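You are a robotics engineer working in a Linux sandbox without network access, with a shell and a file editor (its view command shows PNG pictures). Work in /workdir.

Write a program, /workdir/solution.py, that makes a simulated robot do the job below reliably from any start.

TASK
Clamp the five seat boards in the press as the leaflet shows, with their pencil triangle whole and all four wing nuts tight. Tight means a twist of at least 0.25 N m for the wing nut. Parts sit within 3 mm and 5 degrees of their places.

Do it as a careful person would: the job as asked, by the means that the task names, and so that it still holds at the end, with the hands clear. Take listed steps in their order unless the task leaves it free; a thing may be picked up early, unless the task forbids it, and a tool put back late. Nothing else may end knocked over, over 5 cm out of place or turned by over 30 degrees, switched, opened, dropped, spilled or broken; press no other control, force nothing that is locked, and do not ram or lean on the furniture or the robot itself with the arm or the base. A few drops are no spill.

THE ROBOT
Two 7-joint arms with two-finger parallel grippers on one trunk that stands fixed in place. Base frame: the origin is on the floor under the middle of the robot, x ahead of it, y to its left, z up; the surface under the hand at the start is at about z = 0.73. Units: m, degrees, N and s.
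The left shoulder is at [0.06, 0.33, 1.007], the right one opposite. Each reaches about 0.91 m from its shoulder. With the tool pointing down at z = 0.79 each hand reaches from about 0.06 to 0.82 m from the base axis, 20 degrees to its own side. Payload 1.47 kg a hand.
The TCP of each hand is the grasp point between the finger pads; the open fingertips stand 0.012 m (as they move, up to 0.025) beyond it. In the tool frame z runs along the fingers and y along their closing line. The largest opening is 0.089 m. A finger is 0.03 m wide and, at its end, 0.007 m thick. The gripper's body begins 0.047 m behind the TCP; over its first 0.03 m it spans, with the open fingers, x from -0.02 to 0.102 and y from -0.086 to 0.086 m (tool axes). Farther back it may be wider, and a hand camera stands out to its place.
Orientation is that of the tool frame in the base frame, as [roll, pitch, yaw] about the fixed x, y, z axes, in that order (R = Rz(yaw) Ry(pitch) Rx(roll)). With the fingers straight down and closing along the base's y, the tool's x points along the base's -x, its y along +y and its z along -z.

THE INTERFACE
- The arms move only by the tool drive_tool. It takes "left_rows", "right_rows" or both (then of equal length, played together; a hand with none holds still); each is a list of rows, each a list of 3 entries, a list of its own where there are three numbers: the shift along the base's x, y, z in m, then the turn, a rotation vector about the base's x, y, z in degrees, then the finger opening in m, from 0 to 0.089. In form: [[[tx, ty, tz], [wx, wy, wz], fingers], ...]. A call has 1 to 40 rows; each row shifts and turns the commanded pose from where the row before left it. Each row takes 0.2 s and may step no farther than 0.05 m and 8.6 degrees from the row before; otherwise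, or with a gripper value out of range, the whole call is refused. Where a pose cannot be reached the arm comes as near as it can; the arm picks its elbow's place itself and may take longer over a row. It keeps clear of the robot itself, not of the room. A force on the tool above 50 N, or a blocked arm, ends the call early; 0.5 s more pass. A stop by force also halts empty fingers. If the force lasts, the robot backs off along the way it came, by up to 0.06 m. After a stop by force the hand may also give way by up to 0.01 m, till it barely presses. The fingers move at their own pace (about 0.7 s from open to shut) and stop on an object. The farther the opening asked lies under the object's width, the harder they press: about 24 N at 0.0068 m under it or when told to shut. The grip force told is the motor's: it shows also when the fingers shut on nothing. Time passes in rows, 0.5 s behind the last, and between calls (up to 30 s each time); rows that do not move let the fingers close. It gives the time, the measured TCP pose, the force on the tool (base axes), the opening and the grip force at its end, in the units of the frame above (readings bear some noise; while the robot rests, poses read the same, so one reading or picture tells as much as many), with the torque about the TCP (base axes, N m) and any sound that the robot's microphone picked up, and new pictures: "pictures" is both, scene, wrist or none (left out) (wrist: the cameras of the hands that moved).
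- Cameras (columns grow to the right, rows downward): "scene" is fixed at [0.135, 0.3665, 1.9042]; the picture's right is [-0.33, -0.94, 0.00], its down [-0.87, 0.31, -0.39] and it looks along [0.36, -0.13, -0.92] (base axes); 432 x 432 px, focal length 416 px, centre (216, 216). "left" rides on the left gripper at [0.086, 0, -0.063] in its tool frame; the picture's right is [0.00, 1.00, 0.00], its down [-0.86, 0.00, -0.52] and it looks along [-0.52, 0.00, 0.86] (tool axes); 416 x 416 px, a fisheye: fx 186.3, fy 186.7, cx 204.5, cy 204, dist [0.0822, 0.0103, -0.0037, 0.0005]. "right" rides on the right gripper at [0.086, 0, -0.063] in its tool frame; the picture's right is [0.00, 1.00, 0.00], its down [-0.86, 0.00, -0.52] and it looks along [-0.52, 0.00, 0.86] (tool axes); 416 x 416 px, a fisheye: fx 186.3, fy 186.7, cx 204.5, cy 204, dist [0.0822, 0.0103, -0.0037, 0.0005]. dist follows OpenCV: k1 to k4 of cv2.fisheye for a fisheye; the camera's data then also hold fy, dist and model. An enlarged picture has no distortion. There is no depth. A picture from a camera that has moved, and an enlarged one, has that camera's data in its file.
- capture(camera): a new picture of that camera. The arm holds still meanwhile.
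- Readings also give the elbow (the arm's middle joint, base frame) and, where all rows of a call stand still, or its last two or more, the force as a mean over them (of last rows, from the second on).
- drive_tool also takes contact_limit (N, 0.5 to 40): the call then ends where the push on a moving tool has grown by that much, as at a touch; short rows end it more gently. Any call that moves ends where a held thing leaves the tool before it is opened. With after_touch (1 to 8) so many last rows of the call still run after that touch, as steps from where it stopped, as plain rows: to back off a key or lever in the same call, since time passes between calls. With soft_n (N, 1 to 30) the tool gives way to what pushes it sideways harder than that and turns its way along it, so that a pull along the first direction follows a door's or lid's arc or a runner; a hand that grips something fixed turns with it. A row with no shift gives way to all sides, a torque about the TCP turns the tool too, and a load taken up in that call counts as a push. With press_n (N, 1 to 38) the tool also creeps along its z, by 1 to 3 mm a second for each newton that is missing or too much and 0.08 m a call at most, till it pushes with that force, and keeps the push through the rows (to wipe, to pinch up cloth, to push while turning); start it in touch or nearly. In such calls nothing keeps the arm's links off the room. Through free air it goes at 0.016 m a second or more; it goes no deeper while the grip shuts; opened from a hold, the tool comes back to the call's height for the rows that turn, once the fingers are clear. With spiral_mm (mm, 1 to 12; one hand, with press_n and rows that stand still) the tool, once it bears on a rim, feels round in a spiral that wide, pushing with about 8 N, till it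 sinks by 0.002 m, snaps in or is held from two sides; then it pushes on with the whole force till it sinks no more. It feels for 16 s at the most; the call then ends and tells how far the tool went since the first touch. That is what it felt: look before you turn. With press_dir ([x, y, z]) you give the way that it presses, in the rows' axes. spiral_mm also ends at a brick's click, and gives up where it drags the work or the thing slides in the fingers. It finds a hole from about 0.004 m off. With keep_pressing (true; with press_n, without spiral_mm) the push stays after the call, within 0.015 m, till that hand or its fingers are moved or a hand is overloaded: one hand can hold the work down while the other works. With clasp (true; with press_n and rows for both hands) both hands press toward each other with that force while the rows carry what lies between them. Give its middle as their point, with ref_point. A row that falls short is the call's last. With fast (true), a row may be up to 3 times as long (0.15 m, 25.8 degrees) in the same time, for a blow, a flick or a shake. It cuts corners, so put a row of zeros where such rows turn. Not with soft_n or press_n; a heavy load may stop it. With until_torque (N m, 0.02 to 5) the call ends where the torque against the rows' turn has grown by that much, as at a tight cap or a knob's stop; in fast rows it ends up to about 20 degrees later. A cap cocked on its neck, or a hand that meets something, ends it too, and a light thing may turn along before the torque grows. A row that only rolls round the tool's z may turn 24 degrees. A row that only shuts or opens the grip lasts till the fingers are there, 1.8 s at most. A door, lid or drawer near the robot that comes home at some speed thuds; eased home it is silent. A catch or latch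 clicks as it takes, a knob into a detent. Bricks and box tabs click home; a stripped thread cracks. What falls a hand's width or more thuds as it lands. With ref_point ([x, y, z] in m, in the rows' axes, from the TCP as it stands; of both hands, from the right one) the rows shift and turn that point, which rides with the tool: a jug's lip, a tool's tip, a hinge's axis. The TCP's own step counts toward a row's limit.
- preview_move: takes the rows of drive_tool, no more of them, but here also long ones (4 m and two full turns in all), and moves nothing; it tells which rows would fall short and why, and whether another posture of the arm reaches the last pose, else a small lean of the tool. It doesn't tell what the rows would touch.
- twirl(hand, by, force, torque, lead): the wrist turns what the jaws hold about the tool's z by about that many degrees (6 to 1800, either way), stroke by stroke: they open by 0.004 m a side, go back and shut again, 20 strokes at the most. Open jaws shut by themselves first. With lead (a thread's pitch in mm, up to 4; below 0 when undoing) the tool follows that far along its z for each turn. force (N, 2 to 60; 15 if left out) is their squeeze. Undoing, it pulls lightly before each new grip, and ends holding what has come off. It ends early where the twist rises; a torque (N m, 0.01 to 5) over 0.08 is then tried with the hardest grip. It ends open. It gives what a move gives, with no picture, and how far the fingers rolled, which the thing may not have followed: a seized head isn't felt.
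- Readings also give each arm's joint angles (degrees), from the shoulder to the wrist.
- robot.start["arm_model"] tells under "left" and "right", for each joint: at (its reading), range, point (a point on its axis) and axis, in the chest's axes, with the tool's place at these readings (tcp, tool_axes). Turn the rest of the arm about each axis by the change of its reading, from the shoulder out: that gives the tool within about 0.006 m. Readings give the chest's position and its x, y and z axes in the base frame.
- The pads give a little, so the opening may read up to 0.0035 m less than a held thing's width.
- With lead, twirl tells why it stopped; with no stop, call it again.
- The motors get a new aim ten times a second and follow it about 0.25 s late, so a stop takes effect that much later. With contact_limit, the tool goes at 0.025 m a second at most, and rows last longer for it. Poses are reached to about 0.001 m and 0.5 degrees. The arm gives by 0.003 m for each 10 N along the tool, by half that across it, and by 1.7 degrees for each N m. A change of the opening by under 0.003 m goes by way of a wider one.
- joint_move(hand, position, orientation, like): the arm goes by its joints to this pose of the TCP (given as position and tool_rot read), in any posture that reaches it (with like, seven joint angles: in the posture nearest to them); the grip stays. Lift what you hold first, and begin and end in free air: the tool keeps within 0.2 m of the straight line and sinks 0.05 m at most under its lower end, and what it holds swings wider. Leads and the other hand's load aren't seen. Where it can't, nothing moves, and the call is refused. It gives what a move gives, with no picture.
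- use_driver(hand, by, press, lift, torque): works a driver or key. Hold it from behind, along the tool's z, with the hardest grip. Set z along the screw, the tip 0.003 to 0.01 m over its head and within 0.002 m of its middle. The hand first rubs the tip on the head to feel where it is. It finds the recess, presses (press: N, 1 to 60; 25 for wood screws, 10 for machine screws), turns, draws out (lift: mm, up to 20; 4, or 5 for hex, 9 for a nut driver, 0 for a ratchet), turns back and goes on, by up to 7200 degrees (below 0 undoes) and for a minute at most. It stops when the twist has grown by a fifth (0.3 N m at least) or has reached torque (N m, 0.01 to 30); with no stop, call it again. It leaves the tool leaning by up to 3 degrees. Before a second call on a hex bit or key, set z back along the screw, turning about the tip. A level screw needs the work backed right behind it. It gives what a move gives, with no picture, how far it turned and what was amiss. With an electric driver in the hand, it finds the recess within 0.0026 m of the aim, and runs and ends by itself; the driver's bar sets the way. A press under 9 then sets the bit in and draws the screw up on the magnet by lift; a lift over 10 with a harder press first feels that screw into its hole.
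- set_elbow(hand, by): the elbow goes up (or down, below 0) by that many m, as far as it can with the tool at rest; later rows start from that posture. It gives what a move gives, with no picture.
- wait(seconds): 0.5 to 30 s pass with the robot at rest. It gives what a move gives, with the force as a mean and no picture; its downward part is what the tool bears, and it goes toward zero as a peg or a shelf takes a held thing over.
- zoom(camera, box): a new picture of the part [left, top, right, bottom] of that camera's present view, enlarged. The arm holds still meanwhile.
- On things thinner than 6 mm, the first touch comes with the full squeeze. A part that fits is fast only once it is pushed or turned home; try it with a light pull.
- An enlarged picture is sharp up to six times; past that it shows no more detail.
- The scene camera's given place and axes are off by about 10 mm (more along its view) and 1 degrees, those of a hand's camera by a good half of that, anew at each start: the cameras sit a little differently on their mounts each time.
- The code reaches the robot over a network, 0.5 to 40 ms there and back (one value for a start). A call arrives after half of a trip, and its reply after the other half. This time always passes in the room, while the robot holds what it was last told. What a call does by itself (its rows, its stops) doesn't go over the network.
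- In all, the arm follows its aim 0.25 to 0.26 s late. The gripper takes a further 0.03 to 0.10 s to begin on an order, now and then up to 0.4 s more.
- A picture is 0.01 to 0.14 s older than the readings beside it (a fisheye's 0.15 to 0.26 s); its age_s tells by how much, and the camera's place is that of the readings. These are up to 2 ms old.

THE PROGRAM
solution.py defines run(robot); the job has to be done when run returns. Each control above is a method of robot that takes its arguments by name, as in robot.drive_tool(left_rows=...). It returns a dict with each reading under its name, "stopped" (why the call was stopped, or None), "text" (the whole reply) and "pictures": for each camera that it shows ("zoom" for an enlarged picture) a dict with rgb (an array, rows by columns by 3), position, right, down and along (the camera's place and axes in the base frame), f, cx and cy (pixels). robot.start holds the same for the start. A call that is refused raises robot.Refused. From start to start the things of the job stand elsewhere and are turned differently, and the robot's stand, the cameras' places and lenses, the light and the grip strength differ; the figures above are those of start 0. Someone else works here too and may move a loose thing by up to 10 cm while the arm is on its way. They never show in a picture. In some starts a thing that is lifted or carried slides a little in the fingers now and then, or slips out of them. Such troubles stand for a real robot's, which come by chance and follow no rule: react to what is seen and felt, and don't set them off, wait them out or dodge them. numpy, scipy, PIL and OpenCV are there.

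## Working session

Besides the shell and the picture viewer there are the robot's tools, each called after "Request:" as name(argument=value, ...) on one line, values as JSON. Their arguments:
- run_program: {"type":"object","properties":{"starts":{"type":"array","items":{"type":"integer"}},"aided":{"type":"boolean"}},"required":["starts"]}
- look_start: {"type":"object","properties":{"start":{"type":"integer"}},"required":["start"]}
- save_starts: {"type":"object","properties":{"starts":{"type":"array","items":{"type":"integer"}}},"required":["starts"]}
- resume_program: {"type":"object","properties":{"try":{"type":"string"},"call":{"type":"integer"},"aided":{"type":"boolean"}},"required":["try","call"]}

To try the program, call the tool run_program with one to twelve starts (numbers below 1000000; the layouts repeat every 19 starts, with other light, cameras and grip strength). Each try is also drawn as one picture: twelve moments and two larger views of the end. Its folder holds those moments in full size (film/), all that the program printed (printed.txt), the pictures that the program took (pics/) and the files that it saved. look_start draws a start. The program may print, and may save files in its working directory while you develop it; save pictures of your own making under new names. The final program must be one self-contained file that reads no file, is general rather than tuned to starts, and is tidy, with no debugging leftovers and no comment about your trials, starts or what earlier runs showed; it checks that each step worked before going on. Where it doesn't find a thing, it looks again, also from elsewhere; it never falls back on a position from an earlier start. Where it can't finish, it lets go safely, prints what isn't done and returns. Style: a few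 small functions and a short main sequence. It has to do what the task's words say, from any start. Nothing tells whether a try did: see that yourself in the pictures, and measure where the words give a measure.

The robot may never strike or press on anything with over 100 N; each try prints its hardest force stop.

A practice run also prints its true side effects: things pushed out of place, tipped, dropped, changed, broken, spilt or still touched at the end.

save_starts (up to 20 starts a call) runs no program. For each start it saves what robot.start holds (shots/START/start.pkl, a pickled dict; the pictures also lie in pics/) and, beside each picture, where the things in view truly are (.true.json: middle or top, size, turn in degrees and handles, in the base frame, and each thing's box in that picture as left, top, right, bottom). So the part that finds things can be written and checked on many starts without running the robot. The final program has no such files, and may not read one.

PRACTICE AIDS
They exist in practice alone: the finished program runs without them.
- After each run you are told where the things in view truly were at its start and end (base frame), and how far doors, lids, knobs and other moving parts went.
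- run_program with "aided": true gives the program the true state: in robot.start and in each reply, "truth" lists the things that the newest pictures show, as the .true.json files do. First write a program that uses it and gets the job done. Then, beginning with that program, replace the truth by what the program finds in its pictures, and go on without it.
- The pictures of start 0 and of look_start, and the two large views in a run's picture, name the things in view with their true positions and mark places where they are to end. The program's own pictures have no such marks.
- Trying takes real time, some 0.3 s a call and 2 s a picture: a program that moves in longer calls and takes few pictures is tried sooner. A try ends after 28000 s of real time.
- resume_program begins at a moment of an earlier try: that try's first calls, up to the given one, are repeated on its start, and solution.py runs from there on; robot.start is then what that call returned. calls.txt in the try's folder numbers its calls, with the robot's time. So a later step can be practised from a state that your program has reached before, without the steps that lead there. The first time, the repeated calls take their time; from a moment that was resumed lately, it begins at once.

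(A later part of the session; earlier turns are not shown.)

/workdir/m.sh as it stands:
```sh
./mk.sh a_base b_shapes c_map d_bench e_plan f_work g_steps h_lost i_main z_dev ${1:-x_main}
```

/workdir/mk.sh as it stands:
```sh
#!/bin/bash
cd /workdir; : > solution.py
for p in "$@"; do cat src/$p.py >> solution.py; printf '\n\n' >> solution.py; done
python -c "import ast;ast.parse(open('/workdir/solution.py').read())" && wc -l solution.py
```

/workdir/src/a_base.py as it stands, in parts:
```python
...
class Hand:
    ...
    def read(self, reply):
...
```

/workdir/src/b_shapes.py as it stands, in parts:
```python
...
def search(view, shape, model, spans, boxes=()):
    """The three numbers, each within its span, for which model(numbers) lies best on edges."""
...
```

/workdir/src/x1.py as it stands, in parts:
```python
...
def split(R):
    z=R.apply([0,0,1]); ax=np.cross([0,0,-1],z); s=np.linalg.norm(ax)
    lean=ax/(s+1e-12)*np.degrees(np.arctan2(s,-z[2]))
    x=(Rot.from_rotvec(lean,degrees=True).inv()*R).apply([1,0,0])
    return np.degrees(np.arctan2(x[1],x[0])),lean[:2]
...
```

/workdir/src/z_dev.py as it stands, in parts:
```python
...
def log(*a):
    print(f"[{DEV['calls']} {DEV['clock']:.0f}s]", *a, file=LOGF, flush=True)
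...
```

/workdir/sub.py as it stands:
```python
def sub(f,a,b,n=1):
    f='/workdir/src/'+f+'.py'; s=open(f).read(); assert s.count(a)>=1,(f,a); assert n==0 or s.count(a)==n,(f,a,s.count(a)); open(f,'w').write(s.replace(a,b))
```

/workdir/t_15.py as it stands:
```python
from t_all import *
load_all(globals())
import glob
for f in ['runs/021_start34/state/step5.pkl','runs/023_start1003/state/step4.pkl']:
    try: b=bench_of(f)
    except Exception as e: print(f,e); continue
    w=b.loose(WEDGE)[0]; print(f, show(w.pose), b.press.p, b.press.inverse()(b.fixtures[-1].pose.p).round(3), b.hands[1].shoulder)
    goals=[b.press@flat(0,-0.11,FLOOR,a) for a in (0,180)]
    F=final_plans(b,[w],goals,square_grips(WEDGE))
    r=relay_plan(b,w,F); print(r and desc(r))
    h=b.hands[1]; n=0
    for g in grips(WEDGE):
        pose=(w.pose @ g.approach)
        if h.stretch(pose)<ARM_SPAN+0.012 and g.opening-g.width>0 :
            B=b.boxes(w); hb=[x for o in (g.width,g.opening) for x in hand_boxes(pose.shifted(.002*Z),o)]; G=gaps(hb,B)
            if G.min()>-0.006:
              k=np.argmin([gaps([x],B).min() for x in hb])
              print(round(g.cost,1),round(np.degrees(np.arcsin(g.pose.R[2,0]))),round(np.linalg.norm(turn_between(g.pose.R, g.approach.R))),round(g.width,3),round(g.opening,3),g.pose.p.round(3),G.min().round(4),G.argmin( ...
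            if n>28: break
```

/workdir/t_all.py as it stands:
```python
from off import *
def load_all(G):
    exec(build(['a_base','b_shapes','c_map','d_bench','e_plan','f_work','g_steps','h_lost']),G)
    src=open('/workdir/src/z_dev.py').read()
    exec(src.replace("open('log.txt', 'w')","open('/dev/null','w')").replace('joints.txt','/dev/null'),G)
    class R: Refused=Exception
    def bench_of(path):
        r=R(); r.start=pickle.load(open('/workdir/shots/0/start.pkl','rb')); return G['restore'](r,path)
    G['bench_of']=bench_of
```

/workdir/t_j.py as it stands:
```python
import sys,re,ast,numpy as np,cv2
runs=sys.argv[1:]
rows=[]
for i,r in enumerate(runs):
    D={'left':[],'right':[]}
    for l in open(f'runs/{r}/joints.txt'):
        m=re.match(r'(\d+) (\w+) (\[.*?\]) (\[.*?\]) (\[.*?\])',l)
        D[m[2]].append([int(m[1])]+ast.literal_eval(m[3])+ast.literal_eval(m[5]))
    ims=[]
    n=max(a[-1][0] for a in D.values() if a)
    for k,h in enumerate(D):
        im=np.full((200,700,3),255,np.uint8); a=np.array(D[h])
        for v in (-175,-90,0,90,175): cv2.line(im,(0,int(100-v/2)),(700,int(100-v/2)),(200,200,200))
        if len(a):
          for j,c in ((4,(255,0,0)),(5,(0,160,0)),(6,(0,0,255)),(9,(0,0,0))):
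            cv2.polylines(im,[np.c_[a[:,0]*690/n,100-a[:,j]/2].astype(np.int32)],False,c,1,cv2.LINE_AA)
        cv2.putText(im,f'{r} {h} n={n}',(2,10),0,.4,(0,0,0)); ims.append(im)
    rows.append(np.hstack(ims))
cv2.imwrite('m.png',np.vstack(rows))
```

View /workdir/runs/021_start34/film/09_374s.png

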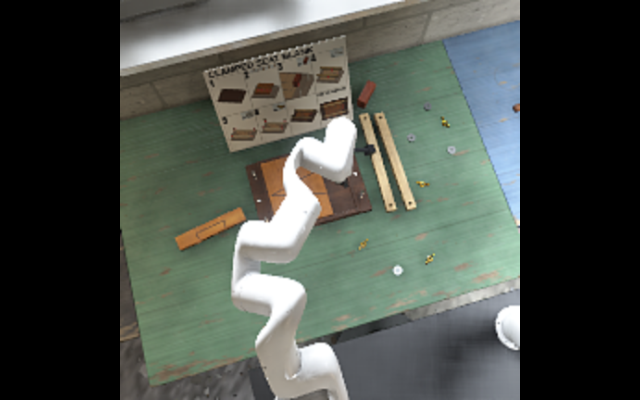

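```bash
cd /workdir && python - <<'E'
from sub import sub
sub('e_plan','[0, 12, -12, 24, -24, 34, -34]','[0, 12, -12, 24, -24, 34, -34, 42, -42]')
E
sed -i 's/if G.min()>-0.006/if G.min()>0.000/' t_15.py; python t_15.py; grep -n "ARM_SPAN\|stretch" cal*.py t_j.py | head
```

```text
runs/021_start34/state/step5.pkl [902.3, -127.8, 730.0] yaw 136.8 tilt 0.0 [0.6452 0.1467 0.73  ] [0.287 0.002 0.002] [ 0.0599 -0.3299  1.0071]
wedge right pitch 47 at [8.8, -0.0, 56.3] open 0.074 skew 42 from [902.3, -127.8, 730.0] yaw 136.8 tilt 0.0
4.3 60 0 0.08 0.089 [0.    0.006 0.049] 0.007 21 11 0.028 stretch 0.649
4.5 67 0 0.08 0.089 [0.    0.008 0.049] 0.0067 21 11 0.022 stretch 0.644
6.8 47 42 0.03 0.083 [ 0.009 -0.     0.056] 0.0008 9 13 0.028 stretch 0.64
7.1 47 42 0.03 0.083 [-0.011 -0.     0.056] 0.0002 9 15 0.028 stretch 0.65
7.1 47 42 0.03 0.074 [ 0.009 -0.     0.056] 0.0028 9 5 0.028 stretch 0.64
7.3 53 42 0.03 0.083 [-0.009 -0.     0.055] 0.0005 9 5 0.028 stretch 0.643
7.3 53 42 0.03 0.074 [ 0.011 -0.     0.055] 0.0025 9 13 0.028 stretch 0.632
7.6 53 42 0.03 0.074 [-0.009 -0.     0.055] 0.0 9 15 0.028 stretch 0.643
runs/023_start1003/state/step4.pkl [901.6, -128.1, 730.0] yaw 136.7 tilt 0.0 [0.6455 0.1469 0.73  ] [0.288 0.004 0.002] [ 0.0601 -0.3299  1.007 ]
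wedge right pitch 47 at [8.8, -0.0, 56.3] open 0.083 skew 42 from [901.6, -128.1, 730.0] yaw 136.7 tilt 0.0
4.3 60 0 0.08 0.089 [0.    0.006 0.049] 0.0166 22 7 0.028 stretch 0.647
4.5 67 0 0.08 0.089 [0.    0.008 0.049] 0.0087 22 7 0.022 stretch 0.643
4.7 60 0 0.08 0.089 [0.    0.006 0.035] 0.0081 22 7 0.014 stretch 0.65
4.9 67 0 0.08 0.089 [0.    0.008 0.035] 0.0037 22 6 0.008 stretch 0.646
6.6 40 42 0.03 0.083 [ 0.006 -0.     0.057] 0.0015 9 5 0.028 stretch 0.651
6.8 47 42 0.03 0.083 [ 0.009 -0.     0.056] 0.0033 9 13 0.028 stretch 0.639
6.9 40 42 0.03 0.074 [ 0.006 -0.     0.057] 0.0015 9 5 0.028 stretch 0.651
7.0 53 42 0.03 0.083 [ 0.011 -0.     0.055] 0.0005 9 13 0.028 stretch 0.632
7.1 47 42 0.03 0.083 [-0.011 -0.     0.056] 0.0021 9 15 0.028 stretch 0.649
7.1 47 42 0.03 0.074 [ 0.009 -0.     0.056] 0.0047 9 5 0.028 stretch 0.639
7.3 53 42 0.03 0.083 [-0.009 -0.     0.055] 0.003 9 5 0.028 stretch 0.642
7.3 53 42 0.03 0.074 [ 0.011 -0.     0.055] 0.005 9 13 0.028 stretch 0.632
7.6 60 42 0.03 0.077 [ 0.014 -0.     0.054] 0.0003 9 13 0.028 stretch 0.627
7.6 53 42 0.03 0.074 [-0.009 -0.     0.055] 0.0019 9 15 0.028 stretch 0.642
```

```bash
cd /workdir && ./m.sh
```

```text
2170 solution.py
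```

Request:
run_program(starts=[205,200,201,202])

```text
start 205: the program ran to its end; ended at 1517 s after 789 calls; force stops 0; side effects: none; picture: runs/024_start205/film.png
truly, at the start (base frame, m): seat board middle [0.453, 0.482, 0.74], turned -147.0 degrees; seat board middle [0.819, 0.497, 0.74], turned -170.0 degrees; seat board middle [0.403, 0.228, 0.74], turned -169.0 degrees; seat board middle [0.73, 0.458, 0.74], turned -171.0 degrees; seat board middle [0.601, 0.473, 0.74], turned 10.0 degrees; wedge block middle [0.901, -0.128, 0.753], turned 47.0 degrees; clamping bar middle [0.668, -0.092, 0.743], turned -2.0 degrees; clamping bar middle [0.657, -0.147, 0.743], turned 0.0 degrees; thick washer middle [0.318, -0.046, 0.734], turned -71.0 degrees; thick washer middle [0.643, -0.341, 0.734], turned 56.0 degrees; thick washer middle [0.813, -0.318, 0.734], turned -175.0 degrees; thick washer middle [0.72, -0.228, 0.734], turned 7.0 degrees; wing nut middle [0.423, 0.032, 0.741], turned 123.0 degrees; wing nut middle [0.739, -0.352, 0.741], turned -165.0 degrees; wing nut middle [0.558, -0.21, 0.741], turned -118.0 degrees; wing nut middle [0.324, -0.151, 0.741], turned 125.0 degrees
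truly, at the end (base frame, m): seat board middle [0.645, 0.248, 0.762], turned -90.0 degrees; seat board middle [0.645, 0.206, 0.762], turned -90.0 degrees; seat board middle [0.644, 0.162, 0.762], turned -90.0 degrees; seat board middle [0.644, 0.116, 0.762], turned -90.0 degrees; seat board middle [0.644, 0.074, 0.762], turned -90.0 degrees; wedge block middle [0.646, 0.036, 0.775], turned 90.0 degrees; clamping bar middle [0.57, 0.147, 0.785], turned 90.0 degrees; clamping bar middle [0.721, 0.148, 0.785], turned 90.0 degrees; thick washer middle [0.72, 0.299, 0.802], turned -17.0 degrees; thick washer middle [0.72, -0.005, 0.802], turned 86.0 degrees; thick washer middle [0.571, -0.005, 0.802], turned -161.0 degrees; thick washer middle [0.569, 0.299, 0.802], turned 81.0 degrees; wing nut middle [0.57, 0.299, 0.817], turned 161.0 degrees; wing nut middle [0.72, -0.005, 0.816], turned 173.0 degrees; wing nut middle [0.57, -0.005, 0.816], turned 155.0 degrees; wing nut middle [0.72, 0.299, 0.817], turned 173.0 degrees
T 7 bar is not seen in its place; done 1509.5

start 200: the program ran to its end; ended at 1616 s after 796 calls; force stops 0; side effects: none; picture: runs/024_start200/film.png
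truly, at the start (base frame, m): seat board middle [0.66, 0.411, 0.74], turned -2.0 degrees; seat board middle [0.834, 0.453, 0.74], turned -166.0 degrees; seat board middle [0.398, 0.466, 0.74], turned -28.0 degrees; seat board middle [0.733, 0.434, 0.74], turned -180.0 degrees; seat board middle [0.546, 0.4, 0.74], turned -5.0 degrees; wedge block middle [0.709, -0.394, 0.753], turned 62.0 degrees; clamping bar middle [0.656, -0.146, 0.743], turned 2.0 degrees; clamping bar middle [0.647, -0.205, 0.743], turned 0.0 degrees; thick washer middle [0.437, -0.255, 0.734], turned 9.0 degrees; thick washer middle [0.486, -0.289, 0.734], turned 34.0 degrees; thick washer middle [0.595, -0.364, 0.734], turned 144.0 degrees; thick washer middle [0.482, -0.392, 0.734], turned 146.0 degrees; wing nut middle [0.544, -0.411, 0.741], turned 93.0 degrees; wing nut middle [0.348, -0.023, 0.741], turned 105.0 degrees; wing nut middle [0.777, -0.294, 0.741], turned 55.0 degrees; wing nut middle [0.613, -0.422, 0.741], turned 123.0 degrees
truly, at the end (base frame, m): seat board middle [0.645, 0.198, 0.762], turned -90.0 degrees; seat board middle [0.644, 0.156, 0.762], turned -90.0 degrees; seat board middle [0.645, 0.112, 0.762], turned -90.0 degrees; seat board middle [0.645, 0.066, 0.762], turned -90.0 degrees; seat board middle [0.645, 0.024, 0.762], turned -90.0 degrees; wedge block middle [0.646, -0.014, 0.775], turned 90.0 degrees; clamping bar middle [0.72, 0.097, 0.785], turned -90.0 degrees; clamping bar middle [0.57, 0.096, 0.785], turned 90.0 degrees; thick washer middle [0.719, 0.249, 0.802], turned 52.0 degrees; thick washer middle [0.72, -0.055, 0.802], turned 57.0 degrees; thick washer middle [0.571, -0.054, 0.801], turned -162.0 degrees; thick washer middle [0.57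, 0.25, 0.802], turned -131.0 degrees; wing nut middle [0.57, 0.249, 0.817], turned -11.0 degrees; wing nut middle [0.72, 0.249, 0.817], turned 167.0 degrees; wing nut middle [0.57, -0.055, 0.816], turned -48.0 degrees; wing nut middle [0.72, -0.055, 0.816], turned 152.0 degrees
T 5 wedge is not where it was; T 7 right hand was stopped: stopped in r; T 7 SLIP; T 15 SLIP; done 1606.0

start 201: the program ran to its end; ended at 1444 s after 727 calls; force stops 0; side effects: none; picture: runs/024_start201/film.png
truly, at the start (base frame, m): seat board middle [0.664, 0.4, 0.74], turned 1.0 degrees; seat board middle [0.836, 0.41, 0.74], turned 168.0 degrees; seat board middle [0.398, 0.269, 0.74], turned 10.0 degrees; seat board middle [0.745, 0.361, 0.74], turned 180.0 degrees; seat board middle [0.533, 0.371, 0.74], turned -2.0 degrees; wedge block middle [0.6, -0.368, 0.753], turned 8.0 degrees; clamping bar middle [0.71, -0.195, 0.743], turned -1.0 degrees; clamping bar middle [0.657, -0.247, 0.743], turned 0.0 degrees; thick washer middle [0.376, -0.052, 0.734], turned -141.0 degrees; thick washer middle [0.52, -0.322, 0.734], turned 78.0 degrees; thick washer middle [0.391, -0.235, 0.734], turned -125.0 degrees; thick washer middle [0.77, -0.296, 0.734], turned 138.0 degrees; wing nut middle [0.419, -0.477, 0.741], turned 77.0 degrees; wing nut middle [0.326, -0.184, 0.741], turned 132.0 degrees; wing nut middle [0.695, -0.45, 0.741], turned -130.0 degrees; wing nut middle [0.896, -0.279, 0.741], turned -40.0 degrees
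truly, at the end (base frame, m): seat board middle [0.645, 0.148, 0.762], turned -90.0 degrees; seat board middle [0.645, 0.106, 0.762], turned -90.0 degrees; seat board middle [0.645, 0.062, 0.762], turned -90.0 degrees; seat board middle [0.644, 0.016, 0.762], turned -90.0 degrees; seat board middle [0.645, -0.026, 0.762], turned -90.0 degrees; wedge block middle [0.645, -0.063, 0.775], turned 90.0 degrees; clamping bar middle [0.72, 0.048, 0.785], turned 90.0 degrees; clamping bar middle [0.571, 0.048, 0.785], turned 90.0 degrees; thick washer middle [0.571, 0.199, 0.802], turned -107.0 degrees; thick washer middle [0.721, -0.105, 0.802], turned 82.0 degrees; thick washer middle [0.719, 0.199, 0.802], turned -77.0 degrees; thick washer middle [0.571, -0.105, 0.802], turned 162.0 degrees; wing nut middle [0.57, 0.199, 0.817], turned -75.0 degrees; wing nut middle [0.72, 0.199, 0.817], turned 172.0 degrees; wing nut middle [0.72, -0.105, 0.817], turned -129.0 degrees; wing nut middle [0.57, -0.105, 0.816], turned -55.0 degrees
T 1 SLIP; T 5 board 5 does not slide home; T 10 SLIP; done 1436.9

start 202: the program ran to its end; ended at 1504 s after 799 calls; force stops 0; side effects: none; picture: runs/024_start202/film.png
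truly, at the start (base frame, m): seat board middle [0.667, 0.481, 0.74], turned 0.0 degrees; seat board middle [0.871, 0.561, 0.74], turned 131.0 degrees; seat board middle [0.431, 0.468, 0.74], turned 11.0 degrees; seat board middle [0.733, 0.472, 0.74], turned 180.0 degrees; seat board middle [0.577, 0.498, 0.74], turned -1.0 degrees; wedge block middle [0.584, -0.365, 0.753], turned 8.0 degrees; clamping bar middle [0.459, 0.151, 0.743], turned -85.0 degrees; clamping bar middle [0.665, -0.128, 0.743], turned 1.0 degrees; thick washer middle [0.424, -0.392, 0.734], turned 16.0 degrees; thick washer middle [0.653, -0.269, 0.734], turned 161.0 degrees; thick washer middle [0.499, -0.271, 0.734], turned -50.0 degrees; thick washer middle [0.789, -0.065, 0.734], turned 56.0 degrees; wing nut middle [0.306, -0.001, 0.741], turned 41.0 degrees; wing nut middle [0.728, -0.343, 0.741], turned 143.0 degrees; wing nut middle [0.447, -0.153, 0.741], turned -174.0 degrees; wing nut middle [0.451, -0.062, 0.741], turned -150.0 degrees
truly, at the end (base frame, m): seat board middle [0.645, 0.248, 0.762], turned -90.0 degrees; seat board middle [0.644, 0.206, 0.762], turned -90.0 degrees; seat board middle [0.645, 0.162, 0.762], turned -90.0 degrees; seat board middle [0.645, 0.116, 0.762], turned -90.0 degrees; seat board middle [0.645, 0.074, 0.762], turned -90.0 degrees; wedge block middle [0.644, 0.037, 0.775], turned 90.0 degrees; clamping bar middle [0.72, 0.147, 0.785], turned -90.0 degrees; clamping bar middle [0.57, 0.148, 0.785], turned 90.0 degrees; thick washer middle [0.57, 0.3, 0.802], turned 95.0 degrees; thick washer middle [0.72, -0.004, 0.802], turned -177.0 degrees; thick washer middle [0.571, -0.005, 0.802], turned 102.0 degrees; wing nut middle [0.57,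 0.299, 0.817], turned -177.0 degrees; wing nut middle [0.57, -0.005, 0.816], turned 167.0 degrees; wing nut middle [0.72, 0.299, 0.817], turned 174.0 degrees; wing nut middle [0.72, -0.005, 0.816], turned 179.0 degrees; back post middle [0.533, -0.623, 0.744], turned -90.0 degrees
T 5 board 5 does not slide home; T 5 board 5 does not slide home; T 11 washer is not seen in its place; done 1496.5
```

```bash
cd /workdir; for r in 205 200 201 202; do echo "== $r"; grep -B7 -A5 TROUBLE runs/024_start$r/log.txt | grep -v "^--" | cut -c1-190 | head -60; done 2>/dev/null | head -170
```

```text
== 205
[428 577s] sighted True bar 1.00 [460.6, 240.3, 730.0] yaw -90.1 tilt 0.0
[432 585s]    in hand 0.99 [0.0, -0.3, 5.5] [ 0.   -2.19  0.  ] moved 1.0 bar 0.99 [570.0, 146.5, 846.4] yaw -90.6 tilt 1.9
[434 588s]    stop: stopped in row 7 (right hand): touch; the 
[434 588s]    lowered [0.2, 0.1, 34.6] [-0.4 -0.3 -1.4]
[435 607s]    spiral [0.1, 2.0, -3.0] [-1.1 -2.3  8.8]
[436 608s]    lowered [0.0, 0.0, -3.0] [-1.  -2.9  8.5]
[440 611s] sighted True bar 0.99 [570.9, 149.7, 772.0] yaw -90.6 tilt 0.0
[440 611s] TROUBLE the bar is not seen in its place @ assemble lay put_in
[452 633s]    rolls [np.float64(1.0), np.float64(0.78)] 2
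[452 633s] HUNT bar [570.9, 149.7, 750.0] 0.67 1.0 [570.3, 147.4, 798.8] yaw -90.4 tilt 0.6 None
[455 646s] sighted True wing nut 0.79 [423.1, 32.2, 730.0] yaw 122.6 tilt 0.0
[455 646s] survey left [0.5709 0.1497 0.785 ] 0 16
[455 646s] STEP 8 washer
== 200
[290 395s]    stop: stopped in row 20 (left hand): touch; the 
[290 395s]    pushed [-1.3, 1.3, 0.4] [-0.1 -0.4 -1. ]
[296 398s] sighted True board 5 1.00 [644.9, 24.3, 752.0] yaw -0.2 tilt 0.0
[296 398s]    gap [-0.1, 0.5, 0.0]
[296 398s] STEP 5 wedge
[296 398s] TAKE wedge right pitch 0 at [-0.0, -0.0, 52.4] open 0.048 skew 0 from [708.4, -393.7, 730.0] yaw 152.1 tilt 0.0 [644.9, -13.3, 752.0] yaw 180.0 tilt 0.0
[300 408s] sighted False wedge 0.26 [724.8, -389.3, 730.0] yaw 152.9 tilt 0.0
[300 408s] TROUBLE the wedge is not where it was @ assemble lay put_in fetch take still_there
[309 425s] HUNT wedge [708.4, -393.7, 750.0] 0.72 0.99 [789.6, -417.5, 729.8] yaw -26.9 tilt 0.4 None
[312 437s] sighted True wedge 1.00 [789.8, -417.5, 730.0] yaw -26.9 tilt 0.0
[313 437s] sighted True wing nut 0.76 [612.7, -422.2, 730.0] yaw 122.6 tilt 0.0
[314 437s] sighted True wing nut 0.89 [543.6, -410.9, 730.0] yaw 93.3 tilt 0.0
[315 437s] sighted True washer 1.00 [594.4, -363.8, 730.0] yaw -14.5 tilt 0.0
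[376 552s]    stop: stopped in row 6 (right hand): touch; the 
[376 552s]    lowered [-1.7, -0.3, 37.8] [ 0.9 -0.6 -1.7]
[377 557s]    stop: stopped in row 3 (right hand): it sank and bears again, or is held from two sides; the com
[377 557s]    spiral [-1.7, 0.9, 25.4] [0.1 0.1 1.7]
[378 558s]    stop: stopped in row 3 (right hand): touch; the 
[378 558s]    lowered [0.0, 0.0, 25.4] [ 0.  -1.5  2.7]
[379 560s]    stop: stopped in row 7 (right hand): the arm was blocked; the commanded pose is now the measured
[379 560s] TROUBLE the right hand was stopped: stopped in row 7 (right hand): the arm was blocked; the commanded pose is now the measured one @ assemble lay put_in over_stud bring travel mov
[380 562s]    stop: stopped in row 6 (right hand): the held thing left the tool; the commanded pose is now the
[380 562s] TROUBLE the right hand was stopped: stopped in row 6 (right hand): the held thing left the tool; the commanded pose is now the measured one @ let_go travel move
[392 584s]    rolls [np.float64(0.99), np.float64(0.83)] 2
[392 584s] HUNT bar [547.7, 97.1, 750.0] 0.64 0.98 [539.7, 98.8, 772.3] yaw -101.6 tilt 1.6 None
[392 584s] RELAY bar right pitch 0 at [-55.6, 0.0, 38.4] open 0.048 skew 0 from [539.7, 98.8, 772.3] yaw -101.6 tilt 1.6 [460.0, 80.0, 730.0] yaw -90.0 tilt 0.0
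[393 596s] UNWIND left [ 13.3 -34.4 -31.5 134.4 -17.7  76.4  -9.4] [358.6, 478.2, 1019.7]
[394 598s]    -> [-27.  -28.    0.5 134.5  -0.1  73.4 -26.6] [359.9, 480.1, 1020.0]
[606 1113s]    lowered [-0.4, 0.1, 0.1] [0.5 0.2 0.6]
[607 1123s]    stop: stopped in row 3 (left hand): it sank and bears again, or is held from two sides; the comm
[607 1123s]    spiral [-0.1, 0.4, -0.8] [-1.  -0.8 -0.6] stopped in row 3 (left hand): it sank and bears again, or is held from two sides; the commanded pose is now the measured one
[608 1125s]    wring 50 49.9 twist 0.021 [-0.06 -0.05  0.02] [-3.6  0.5  3.7] 0.004 [0.3, 0.3, 37.0]
[609 1127s]    stop: stopped in row 5 (left hand): touch; the c
[609 1127s]    pull [-0.4, 0.4, -1.1] [0.0, 0.0, 0.0] [-3.4  0.2 -2.8]
[618 1174s]    stop: stopped in row 9 (left hand): the held thing left the tool; the commanded pose is now the 
[618 1174s] TROUBLE the left hand was stopped: stopped in row 9 (left hand): the held thing left the tool; the commanded pose is now the measured one @ assemble screw_on run_down
[627 1189s] HUNT wing nut [569.9, 248.7, 750.0] 0.51 0.79 [570.0, 248.9, 809.8] yaw 135.2 tilt 0.4 None
[629 1201s] survey left [0.5699 0.2487 0.8194] 0 16
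[638 1232s] sighted True wing nut 0.85 [568.3, 249.3, 806.0] yaw 170.6 tilt 0.0
[638 1232s] STEP 15 wing nut
[638 1232s] TAKE wing nut right pitch 8 at [-4.8, 0.0, 38.0] open 0.035 skew 0 from [777.1, -294.1, 730.0] yaw 55.3 tilt 0.0 [569.9, -55.3, 814.5] yaw 60.0 tilt 0.0
== 201
[113 137s] sighted True board 1 1.00 [644.4, 148.3, 752.0] yaw 0.0 tilt 0.0
[113 137s]    gap [-0.6, 0.8, 0.0]
[113 137s] STEP 1 board 2
[113 137s] RELAY board 4 left pitch 0 at [-0.0, -0.0, 31.6] open 0.058 skew 0 from [744.0, 360.7, 730.0] yaw -90.4 tilt 0.0 [460.0, -0.0, 730.0] yaw 90.0 tilt 0.0
[117 143s] sighted True board 4 0.61 [735.7, 363.2, 730.0] yaw -90.7 tilt 0.0
[121 146s] sighted True board 4 0.50 [735.3, 363.7, 730.0] yaw -90.7 tilt 0.0
[124 159s]    stop: stopped in row 8 (left hand): the held thing left the tool; the commanded pose is now the 
[124 159s] TROUBLE the left hand was stopped: stopped in row 8 (left hand): the held thing left the tool; the commanded pose is now the measured one @ assemble lay_board put_in fetch <genexp
[133 175s] HUNT board 4 [393.4, 84.5, 750.0] 0.76 0.94 [479.6, 129.6, 755.1] yaw 48.0 tilt 15.3 None
[133 175s] RELAY board 4 right pitch 0 at [-0.0, -0.0, 31.6] open 0.058 skew 0 from [479.6, 129.6, 755.1] yaw -132.0 tilt 15.3 [380.0, 80.0, 730.0] yaw 180.0 tilt 0.0
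[134 184s] UNWIND left [ -4.  -29.8 -18.4 134.4  -9.6  74.3 -17.4] [359.0, 481.0, 1020.3]
[135 185s]    -> [-27.  -28.    0.5 134.6   0.   73.4 -26.5] [359.9, 479.7, 1019.6]
[139 190s] sighted True board 4 0.88 [479.6, 128.9, 755.1] yaw -131.7 tilt 15.3
[342 454s]    pushed [-0.3, -19.0, 6.7] [-0.9  0.1  0. ]
[346 457s] sighted True board 5 1.00 [644.6, -38.9, 752.0] yaw 0.2 tilt 0.0
[346 457s]    gap [0.0, -12.4, 0.0]
[348 462s]    stop: stopped in row 8 (left hand): touch; the c
[348 462s]    pushed [0.3, -19.9, 4.2] [-0.5  0.1 -0.7]
[352 465s] sighted True board 5 0.51 [644.8, -55.1, 752.0] yaw 2.4 tilt 0.0
[352 465s]    gap [0.3, -28.7, 0.0]
[352 465s] TROUBLE board 5 does not slide home @ assemble lay_board close_gap
[357 471s] survey left [0.6447 0.0466 0.73  ] 0 16
[359 473s] sighted False board 5 0.51 [643.8, -55.7, 752.0] yaw 0.0 tilt 0.0
[361 481s]    stop: stopped in row 21 (left hand): touch; the 
[361 481s]    pushed [-0.8, 0.6, 0.5] [-0.1 -0.7  0.1]
[366 485s] sighted True board 5 1.00 [644.7, -26.2, 752.0] yaw 0.2 tilt 0.0
[457 663s]    lowered [0.3, -0.6, -2.3] [-1.8 -0.2  4.4]
[460 666s] sighted True washer 0.63 [719.9, -105.2, 798.0] yaw 0.1 tilt 0.0
[460 666s] STEP 10 washer
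[460 666s] TAKE washer left pitch 0 at [0.0, 0.0, 26.1] open 0.044 skew 0 from [376.0, -51.8, 730.0] yaw -0.0 tilt 0.0 [570.1, 198.7, 798.0] yaw 29.9 tilt 0.0
[464 675s] sighted True washer 0.89 [376.2, -51.3, 730.0] yaw -0.0 tilt 0.0
[467 678s] sighted True washer 1.00 [375.8, -51.3, 730.0] yaw -0.0 tilt 0.0
[469 682s]    stop: stopped in row 8 (left hand): the held thing left the tool; the commanded pose is now the 
[469 682s] TROUBLE the left hand was stopped: stopped in row 8 (left hand): the held thing left the tool; the commanded pose is now the measured one @ assemble lay put_in over_stud bring tra
[479 703s] HUNT washer [390.1, -45.6, 750.0] 0.74 0.96 [377.3, -51.3, 738.6] yaw 47.5 tilt 1.4 None
[482 714s] sighted True wing nut 0.89 [326.0, -184.2, 730.0] yaw 132.1 tilt 0.0
[483 714s] sighted True washer 1.00 [377.1, -51.3, 730.0] yaw 42.5 tilt 0.0
[483 714s] survey right [ 0.3901 -0.0456  0.7621] 0 16
[483 714s] STEP 10 washer
== 202
[304 372s]    in hand 1.0 [0.3, 0.0, -0.1] [ 0.   -0.19 -0.  ] moved 0.2 board 5 1.00 [649.9, 58.3, 795.4] yaw 0.2 tilt 3.8
[307 377s]    stop: stopped in row 4 (left hand): touch; the c
[307 377s]    lowered [0.2, 0.4, -0.0] [-0.9 -0.3 -0.7]
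[312 379s] sighted True board 5 1.00 [644.9, 58.0, 752.0] yaw 0.3 tilt 0.0
[314 386s]    stop: stopped in row 8 (left hand): touch; the c
[314 386s]    pushed [-0.3, -23.7, 5.7] [ 1.1 -0.4 -0.1]
[319 389s] sighted False board 5 0.49 [645.3, 48.7, 752.0] yaw 0.1 tilt 0.0
[319 389s] TROUBLE board 5 does not slide home @ assemble lay_board close_gap
[325 396s] sighted True bar 1.00 [458.6, 150.0, 730.0] yaw 94.7 tilt 0.0
[325 396s] survey left [0.6451 0.1464 0.73  ] 0 16
[327 398s] sighted True board 5 1.00 [644.5, 58.1, 752.0] yaw 0.3 tilt 0.0
[329 404s]    stop: stopped in row 8 (left hand): touch; the c
[329 404s]    pushed [1.0, -22.6, 6.1] [0.6 0.2 0.5]
[336 412s]    pushed [0.8, -20.1, 6.1] [-0.4 -0.2 -0.4]
[341 415s] sighted True board 5 0.61 [642.1, 41.8, 752.0] yaw -0.4 tilt 0.0
[341 415s]    gap [-3.1, -31.6, 0.0]
[343 424s]    stop: stopped in row 23 (left hand): touch; the 
[343 424s]    pushed [-0.8, 1.6, 0.3] [-0.1 -1.4  0.5]
[349 428s] sighted True board 5 1.00 [644.5, 73.9, 752.0] yaw 0.2 tilt 0.0
[349 428s]    gap [-0.7, 0.5, 0.0]
[349 428s] TROUBLE board 5 does not slide home @ assemble lay_board close_gap
[355 434s] sighted True bar 1.00 [459.0, 150.3, 730.0] yaw 94.7 tilt 0.0
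[355 434s] survey left [0.6451 0.1464 0.73  ] 0 16
[357 436s] sighted True board 5 1.00 [644.7, 74.4, 752.0] yaw 0.2 tilt 0.0
[357 436s] STEP 5 wedge
[357 436s] TAKE wedge right pitch 0 at [-0.0, -0.0, 52.4] open 0.048 skew 0 from [584.3, -365.2, 730.0] yaw 97.6 tilt 0.0 [645.3, 36.4, 752.0] yaw -179.9 tilt 0.0
[521 747s]    in hand 0.96 [0.3, 0.2, 0.8] [ 0.   -1.03  0.  ] moved 0.5 washer 0.96 [572.4, -1.8, 842.9] yaw 19.9 tilt 0.6
[523 750s]    stop: stopped in row 5 (right hand): touch; the 
[523 750s]    lowered [-0.7, -1.1, 15.9] [ 0.8  3.1 -0.2]
[524 759s]    stop: stopped in row 3 (right hand): it sank and bears again, or is held from two sides; the com
[524 759s]    spiral [-0.7, -1.1, -1.5] [-1.1 -0.2  3.3]
[525 760s]    lowered [0.0, -0.0, -1.8] [-2.2 -1.2  5.8]
[528 763s] sighted True washer 0.68 [575.0, -2.4, 798.0] yaw 19.9 tilt 0.0
[528 763s] TROUBLE the washer is not seen in its place @ assemble lay put_in
[536 778s] HUNT washer [575.0, -2.4, 750.0] 0.67 0.85 [571.1, -5.3, 799.0] yaw 165.2 tilt 2.0 None
[539 788s] sighted True wing nut 0.93 [450.5, -61.8, 730.0] yaw 30.1 tilt 0.0
[540 788s] sighted True wing nut 0.77 [446.2, -152.9, 730.0] yaw -173.5 tilt 0.0
[540 788s] survey right [ 0.575  -0.0024  0.802 ] 0 16
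[540 788s] STEP 12 wing nut
```

```bash
cd /workdir && grep -E "^(31[2-6]|32[7-9]|33[0-6]|34[1-4]) " runs/024_start202/joints.txt | cut -c1-150; echo; grep -E "^(28[8-9]|29[0-2]) " runs/024_start200/joints.txt | cut -c1-150; grep calibrate runs/024_start20[02]/log.txt | cut -c1-170; sed -n '314p' runs/024_start202/calls.txt | cut -c1-600; grep -h "pushed" runs/024_*/log.txt | cut -c1-80
```

```text
313 left [0.6444, 0.0365, 0.806] [-179.8, -46.9, -90.0] [30.0, 44.8, -20.3, 90.9, 75.6, 61.2, -122.6] 0.0001
314 left [0.6449, 0.0346, 0.791] [-179.6, -47.1, -90.2] [29.4, 46.5, -19.3, 90.3, 76.5, 60.5, -124.0] 0.0001
315 left [0.6446, 0.0322, 0.7912] [-179.6, -47.1, -90.3] [29.5, 46.5, -19.2, 90.2, 76.6, 60.3, -123.9] 0.0001
316 left [0.644, 0.0312, 0.8258] [-179.5, -47.1, -90.3] [30.1, 42.5, -19.8, 91.3, 74.1, 61.2, -120.9] 0.0001
328 left [0.6473, 0.0368, 0.8039] [179.8, -47.1, -89.7] [26.2, 44.7, -15.4, 90.2, 72.8, 59.4, -121.8] 0.0004
329 left [0.6462, 0.0357, 0.7914] [180.0, -47.3, -90.0] [25.7, 46.0, -14.6, 90.0, 73.5, 58.6, -123.2] 0.0004
330 left [0.6459, 0.0325, 0.7916] [-179.9, -47.3, -90.0] [25.9, 46.0, -14.4, 89.9, 73.6, 58.4, -123.0] 0.0004
331 left [0.6458, 0.031, 0.8268] [-179.8, -47.3, -90.1] [26.4, 42.1, -15.0, 90.8, 71.3, 59.4, -119.8] 0.0004
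332 left [0.6476, 0.0134, 0.8612] [179.9, -47.3, -89.8] [27.7, 39.7, -14.9, 89.3, 69.0, 60.0, -114.8] 0.07
335 left [0.6435, 0.0358, 0.8056] [-179.9, -40.1, -89.8] [30.1, 43.1, -17.4, 90.8, 66.6, 55.7, -115.8] 0.0001
336 left [0.646, 0.0347, 0.792] [-179.9, -40.1, -90.1] [29.3, 45.1, -16.5, 89.6, 67.0, 55.2, -116.8] 0.0001
342 left [0.6448, -0.002, 0.8075] [-179.9, 0.2, -89.9] [49.2, 55.3, -32.7, 67.5, 29.1, 65.0, -74.0] 0.0
343 left [0.6445, 0.037, 0.7906] [-179.9, -0.3, -89.9] [49.0, 52.7, -33.6, 76.0, 30.8, 60.0, -79.3] 0.0
344 left [0.6463, 0.0343, 0.7909] [-179.9, -0.3, -89.9] [48.8, 53.3, -33.4, 74.9, 30.7, 60.5, -78.9] 0.0

288 left [0.3599, 0.4802, 1.02] [-179.9, 0.0, -0.1] [-26.8, -28.0, 0.2, 134.6, 0.0, 73.3, -26.7] 0.0887
289 left [0.6449, -0.045, 0.8103] [179.9, -0.2, -89.8] [20.5, 59.0, 23.6, 56.4, -21.5, 68.3, -48.4] 0.0
290 left [0.6436, -0.013, 0.7907] [-179.8, -0.1, -90.4] [16.3, 55.3, 23.5, 66.8, -21.8, 61.8, -49.6] 0.0
291 left [0.6448, -0.0157, 0.79] [179.7, 0.1, -89.9] [16.9, 56.4, 23.3, 64.7, -21.6, 63.2, -49.4] 0.0
292 left [0.6443, -0.0157, 0.8263] [179.8, 0.0, -89.9] [16.8, 53.6, 23.9, 63.7, -20.7, 66.9, -49.8] 0.0
runs/024_start200/log.txt:[26 36s] calibrate left 0.94 [644.9, 96.7, 730.0] yaw -0.0 tilt 0.0 [3.2, -43.2, -110.9, 0.5, -4.2, 0.7]
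runs/024_start200/log.txt:[52 69s] calibrate right 0.95 [645.0, 96.5, 730.0] yaw -0.1 tilt 0.0 [-3.1, -43.3, -101.9, 6.1, 2.2, -1.9]
runs/024_start202/log.txt:[25 35s] calibrate left 0.96 [645.1, 146.4, 730.0] yaw 0.1 tilt 0.0 [-5.9, -49.2, -101.9, 6.9, 10.0, -15.2]
runs/024_start202/log.txt:[50 68s] calibrate right 0.92 [645.1, 146.8, 730.0] yaw -0.1 tilt 0.0 [-2.2, -41.5, -99.0, 0.9, -4.6, 6.6]
314 385.8 s drive_tool
[108 135s]    pushed [-0.1, 1.3, -0.9] [ 0.1 -0.5  0. ]
[183 229s]    pushed [-0.0, 1.2, 0.6] [-0.2 -0.8  0.8]
[212 276s]    pushed [-0.4, 1.2, 0.2] [ 0.9 -1.9  0.6]
[246 327s]    pushed [0.6, 1.1, -0.4] [-0.5 -1.6  0.6]
[280 373s]    pushed [-0.2, -23.8, 6.4] [ 0.3 -1.2 -0.2]
[290 395s]    pushed [-1.3, 1.3, 0.4] [-0.1 -0.4 -1. ]
[107 133s]    pushed [0.0, 1.2, 0.2] [-0.2 -0.6 -0.9]
[167 222s]    pushed [0.1, -6.7, -0.5] [ 0.6 -0.3  0.4]
[175 232s]    pushed [-1.4, 1.4, 1.3] [ 0.6 -0.5 -0.1]
[237 308s]    pushed [-1.1, 1.4, 0.7] [ 0.6 -1.  -0.8]
[270 352s]    pushed [0.0, 1.2, 0.0] [-0.2 -1.1  0. ]
[301 390s]    pushed [1.0, 1.4, -0.8] [ 0.5 -0.6  0.1]
[333 434s]    pushed [-0.4, -22.2, 7.0] [ 0.1 -0.6 -0.1]
[342 454s]    pushed [-0.3, -19.0, 6.7] [-0.9  0.1  0. ]
[348 462s]    pushed [0.3, -19.9, 4.2] [-0.5  0.1 -0.7]
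[361 481s]    pushed [-0.8, 0.6, 0.5] [-0.1 -0.7  0.1]
[168 185s]    pushed [-1.1, 1.8, -0.9] [ 0.6 -1.   0.5]
[220 257s]    pushed [-1.0, 1.7, 0.6] [-0.1 -0.8  0.7]
[251 303s]    pushed [-0.7, 1.7, 0.0] [-0.5 -1.8 -0.3]
[283 344s]    pushed [-0.6, 1.7, -0.6] [-0.1 -2.3 -0.6]
[314 386s]    pushed [-0.3, -23.7, 5.7] [ 1.1 -0.4 -0.1]
[329 404s]    pushed [1.0, -22.6, 6.1] [0.6 0.2 0.5]
[336 412s]    pushed [0.8, -20.1, 6.1] [-0.4 -0.2 -0.4]
[343 424s]    pushed [-0.8, 1.6, 0.3] [-0.1 -1.4  0.5]
[137 165s]    pushed [0.3, 1.0, 0.1] [-0.8 -1.9 -0.2]
[213 253s]    pushed [0.6, 1.1, 0.4] [-1.  -1.5  1.1]
[243 288s]    pushed [-0.2, 1.1, 1.3] [ 0.  -1.2  0.2]
[274 332s]    pushed [-1.5, 1.0, 0.1] [ 0.1 -0.5  0.6]
[305 374s]    pushed [-0.3, -24.0, 5.2] [ 0.1 -0.9  0.4]
[315 396s]    pushed [-0.5, 1.1, 1.1] [ 0.  -0.7  0. ]
```

```bash
cd /workdir && awk -F'[][ ]' '$2>=355 && $2<=425' runs/024_start200/log.txt | cut -c1-200; grep -E "^(37[0-9]|380) " runs/024_start200/joints.txt | cut -c1-150; ls runs/024_start200/fits | grep -E "^03[67]"; ls runs/024_start200/film
```

```text
[357 514s] sighted True bar 0.99 [720.8, 96.6, 772.0] yaw -90.0 tilt 0.0
[357 514s] STEP 7 bar
[357 514s] TAKE bar right pitch 0 at [-55.6, 0.0, 38.4] open 0.048 skew 0 from [647.6, -204.4, 730.0] yaw 179.7 tilt 0.0 [569.9, 96.7, 772.0] yaw -90.0 tilt 0.0
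[359 519s] UNWIND left [-138.5   49.9  131.8  131.6  -34.7   87.4    7.6] [357.8, 480.4, 1022.9]
[360 523s]    -> [-27.  -28.    0.6 134.6   0.1  73.4 -26.7] [359.9, 479.6, 1020.1]
[364 527s] sighted True bar 0.98 [647.5, -204.8, 730.0] yaw 179.6 tilt 0.0
[368 530s] sighted True bar 1.00 [647.1, -204.6, 730.0] yaw 179.6 tilt 0.0
[374 549s]    in hand 0.99 [0.0, 0.2, -1.6] [ 0.    0.56 -0.  ] moved 0.5 bar 0.99 [572.7, 96.5, 839.9] yaw -89.9 tilt 0.7
[376 552s]    stop: stopped in row 6 (right hand): touch; the 
[376 552s]    lowered [-1.7, -0.3, 37.8] [ 0.9 -0.6 -1.7]
[377 557s]    stop: stopped in row 3 (right hand): it sank and bears again, or is held from two sides; the com
[377 557s]    spiral [-1.7, 0.9, 25.4] [0.1 0.1 1.7]
[378 558s]    stop: stopped in row 3 (right hand): touch; the 
[378 558s]    lowered [0.0, 0.0, 25.4] [ 0.  -1.5  2.7]
[379 560s]    stop: stopped in row 7 (right hand): the arm was blocked; the commanded pose is now the measured
[379 560s] TROUBLE the right hand was stopped: stopped in row 7 (right hand): the arm was blocked; the commanded pose is now the measured one @ assemble lay put_in over_stud bring travel move
[380 562s]    stop: stopped in row 6 (right hand): the held thing left the tool; the commanded pose is now the
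[380 562s] TROUBLE the right hand was stopped: stopped in row 6 (right hand): the held thing left the tool; the commanded pose is now the measured one @ let_go travel move
[392 584s]    rolls [np.float64(0.99), np.float64(0.83)] 2
[392 584s] HUNT bar [547.7, 97.1, 750.0] 0.64 0.98 [539.7, 98.8, 772.3] yaw -101.6 tilt 1.6 None
[392 584s] RELAY bar right pitch 0 at [-55.6, 0.0, 38.4] open 0.048 skew 0 from [539.7, 98.8, 772.3] yaw -101.6 tilt 1.6 [460.0, 80.0, 730.0] yaw -90.0 tilt 0.0
[393 596s] UNWIND left [ 13.3 -34.4 -31.5 134.4 -17.7  76.4  -9.4] [358.6, 478.2, 1019.7]
[394 598s]    -> [-27.  -28.    0.5 134.5  -0.1  73.4 -26.6] [359.9, 480.1, 1020.0]
[398 603s] sighted True bar 1.00 [540.1, 99.3, 772.3] yaw -101.7 tilt 1.6
[402 606s] sighted True bar 1.00 [539.5, 98.6, 772.3] yaw -101.7 tilt 1.6
[406 613s]    in hand 1.0 [-0.0, 0.5, -0.7] [ 0.   -0.41 -0.  ] moved 0.6 bar 1.00 [459.0, 80.0, 758.3] yaw -90.0 tilt 0.6
[408 616s]    stop: stopped in row 5 (right hand): touch; the 
[408 616s]    lowered [1.0, 0.8, 4.6] [-0.8 -0.2  1.4]
[413 618s] sighted True bar 1.00 [461.1, 81.3, 730.0] yaw -90.0 tilt 0.0
[418 627s] sighted True bar 1.00 [460.4, 81.9, 730.0] yaw -89.9 tilt 0.0
[418 627s] survey left [0.5477 0.0971 0.853 ] 0 16
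[418 627s] STEP 7 bar
[418 627s] TAKE bar right pitch 0 at [-55.6, 0.0, 38.4] open 0.048 skew 0 from [460.4, 81.9, 730.0] yaw -89.9 tilt 0.0 [569.9, 96.7, 772.0] yaw -90.0 tilt 0.0
[423 636s] sighted True bar 1.00 [460.6, 81.0, 730.0] yaw -90.1 tilt 0.0
370 right [0.7029, -0.205, 0.7689] [-179.6, -0.1, -0.1] [2.7, 50.2, 11.8, 76.9, -10.8, 53.9, 16.7] 0.0298
371 right [0.4219, -0.1195, 0.7976] [179.7, -0.4, 71.0] [-1.2, 8.8, 30.8, 139.8, -8.4, 32.4, -34.7] 0.0298
372 right [0.5723, 0.1521, 0.8804] [179.6, -0.1, 90.1] [32.3, 59.7, 27.8, 44.0, -24.4, 80.0, -38.5] 0.0298
375 right [0.57, 0.153, 0.8593] [-179.9, -0.4, 89.5] [31.4, 59.8, 27.9, 47.6, -24.2, 76.7, -37.5] 0.0298
376 right [0.5686, 0.1523, 0.8485] [179.9, 0.1, 89.6] [31.4, 59.9, 27.5, 49.1, -24.5, 75.4, -37.1] 0.0298
377 right [0.5689, 0.1532, 0.8365] [-179.7, -0.3, 89.6] [31.2, 60.8, 27.4, 49.6, -24.3, 74.1, -37.2] 0.0298
378 right [0.5689, 0.1532, 0.8365] [-179.7, -0.3, 89.6] [31.2, 60.7, 27.3, 49.7, -24.2, 74.0, -37.2] 0.0298
379 right [0.5666, 0.1513, 0.8432] [-178.5, 1.0, 88.4] [32.6, 62.2, 26.5, 45.1, -23.3, 78.3, -36.9] 0.0298
380 right [0.5496, 0.1525, 0.8797] [179.6, -0.9, 87.8] [30.0, 52.6, 27.8, 57.5, -22.5, 73.5, -33.8] 0.0
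0364_si_bar_0.98.jpg
0368_si_bar_1.00.jpg
0374_hand_bar_0.99.jpg
00_0s.png
01_55s.png
02_95s.png
03_168s.png
04_231s.png
05_364s.png
06_519s.png
07_770s.png
08_906s.png
09_1123s.png
10_1324s.png
11_1616s.png
```

```bash
cd /workdir && cat > t_bars.py <<'E'
import glob,re
for f in sorted(glob.glob('runs/02[0-9]_*/log.txt')):
    L=open(f).read().split('\n'); out=[]
    for i,l in enumerate(L):
        if 'TAKE bar' in l:
            s=re.search(r'bar (\w+) pitch (\S+) at \[(\S+),',l); t=f"{s[1][0]}{s[2]}@{float(s[3]):.0f}"
            for m in L[i+1:i+30]:
                if 'STEP' in m: break
                q=re.search(r'(lowered|spiral) \[(\S+), (\S+), (\S+)\]',m)
                if q: t+=f" {q[1][0]}{float(q[4]):.0f}"
                if 'TROUBLE' in m: t+=' T'; break
            out.append(t)
    if out: print(f.split('/')[1],' | '.join(out))
E
python t_bars.py; sed -i 's/bar/washer/g' t_bars.py; python t_bars.py | cut -c1-150; sed -i 's/washer/bar/g' t_bars.py
```

```text
020_start101 l16@-30 T | r16@-30 T
020_start102 l16@-30 T | r16@30 T
020_start20 l16@30 T | l16@30 l0 T
020_start23 r32@-3 T
020_start29 l32@-3 l0 T
020_start46 l32@3 l1 T
021_start23 l32@-3 l27 s-0 l-0 | r0@56 l-1
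021_start34 l32@3 l46 s45 l45 l17 s17 l17 l18 s18 l18 T
021_start35 l32@-3 l43 s-1 l-1 | r0@56 T | r0@56 T | r0@56 l20 s-3 l-3
021_start6 l0@-56 l-0 | r16@-30 l27 s-0 l-1
021_start8 l32@-3 T | l32@3 l7 s3 l2 | r16@30 l-0
022_start1000 l32@-3 T | l0@-56 l-0 | r16@-30 l42 s-4 l-4
022_start1002 l0@-56 l25 s-3 l-3 | r16@30 l-0
023_start1002 l0@-56 l0 | r16@30 l37 s-7 l-3
023_start1003 l16@-30 l-0 | r16@-30 T | l0@56 l0
023_start1004 l32@-3 l32 s-3 l-3 | r0@56 l3
023_start1005 r32@-3 T
024_start200 l32@-3 l-0 | r0@-56 l38 s25 l25 T | r0@-56 l-0
024_start201 r32@3 l0 | r0@-56 l0
024_start202 l0@-56 l31 s-0 l-0 | r16@30 l0
024_start205 l0@-56 l0 | r16@-30 l35 s-3 l-3 T
020_start101 l0@0 T | r16@2 T | l0@0 T
020_start102 l0@-0 T | r8@3 T | l0@0 T | r0@-0 T
021_start23 l0@0 l8 s-0 l-1 | r0@0 l0 | l0@0 l17 s8 l8 l19 s4 l4 l4 s5 l5 T
021_start35 l0@0 l-0 | r0@-0 l0 | l0@0 l0 | r0@-0 l0
021_start6 l0@0 l17 s-2 l-2 | r16@2 l1 | l0@0 l16 s-2 l-2 | r0@-0 l-0
021_start8 l8@3 l-0 T
022_start1000 l8@3 l16 s-2 l-2 | r8@4 l0 | l0@-0 l-0 | l0@0 l-0
022_start1002 l0@0 l17 s-0 l-0 | r8@4 T | r8@4 l16 s-0 l-1 | l0@0 T | l0@-0 T | l0@0 T | l0@-0 T | l0@-0 T
023_start1002 l0@0 l18 s-0 l-0 | r8@4 l-0 | l0@0 T | l0@0 T | l0@0 T | l0@-0 T | l0@0 T | l0@0 l0 | r0@-0 l4
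023_start1003 l0@0 l17 s0 l-0 | r8@4 l-0 | l0@0 l0 | r0@0 l0
023_start1004 l0@0 l3 | r0@-0 l-0 | l0@0 l-0 | r0@0 T | r0@-0 l-0
024_start200 l0@0 l0 | r8@4 l-0 | l0@0 l0 | r0@0 l0
024_start201 l0@0 l0 | r0@-0 l15 s-1 l-2 | l0@0 T | l0@0 l0 | r0@-0 l0
024_start202 l8@3 l0 | r8@4 l17 s-0 l-1 | l0@0 l0 | r0@-0 l16 s-2 l-2 T
024_start205 l0@0 l-0 | r8@4 l-0 | l0@0 l-0 | r0@-0 l-0
```

```bash
cd /workdir && ls runs/024_start201/fits | grep -E "^01[12]"; grep "board 4" runs/024_start201/log.txt | head -5 | cut -c1-150; python - <<'E'
import cv2,glob,numpy as np
ims=[cv2.imread(f) for p in ('0117','0121') for f in glob.glob(f'runs/024_start201/fits/{p}*')]
w=max(i.shape[1] for i in ims)
cv2.imwrite('m.png',np.vstack([np.pad(i,((0,0),(0,w-i.shape[1]),(0,0))) for i in ims]))
E
```

```text
0113_si_board1_1.00.jpg
0117_si_board4_0.61.jpg
0121_si_board4_0.50.jpg
[53 75s] examine board 4 0.88 [744.0, 360.7, 730.0] yaw -90.4 tilt 0.0
[113 137s] RELAY board 4 left pitch 0 at [-0.0, -0.0, 31.6] open 0.058 skew 0 from [744.0, 360.7, 730.0] yaw -90.4 tilt 0.0 [460.0, -0.0, 730.0] yaw 9
[117 143s] sighted True board 4 0.61 [735.7, 363.2, 730.0] yaw -90.7 tilt 0.0
[121 146s] sighted True board 4 0.50 [735.3, 363.7, 730.0] yaw -90.7 tilt 0.0
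[133 175s] HUNT board 4 [393.4, 84.5, 750.0] 0.76 0.94 [479.6, 129.6, 755.1] yaw 48.0 tilt 15.3 None
```

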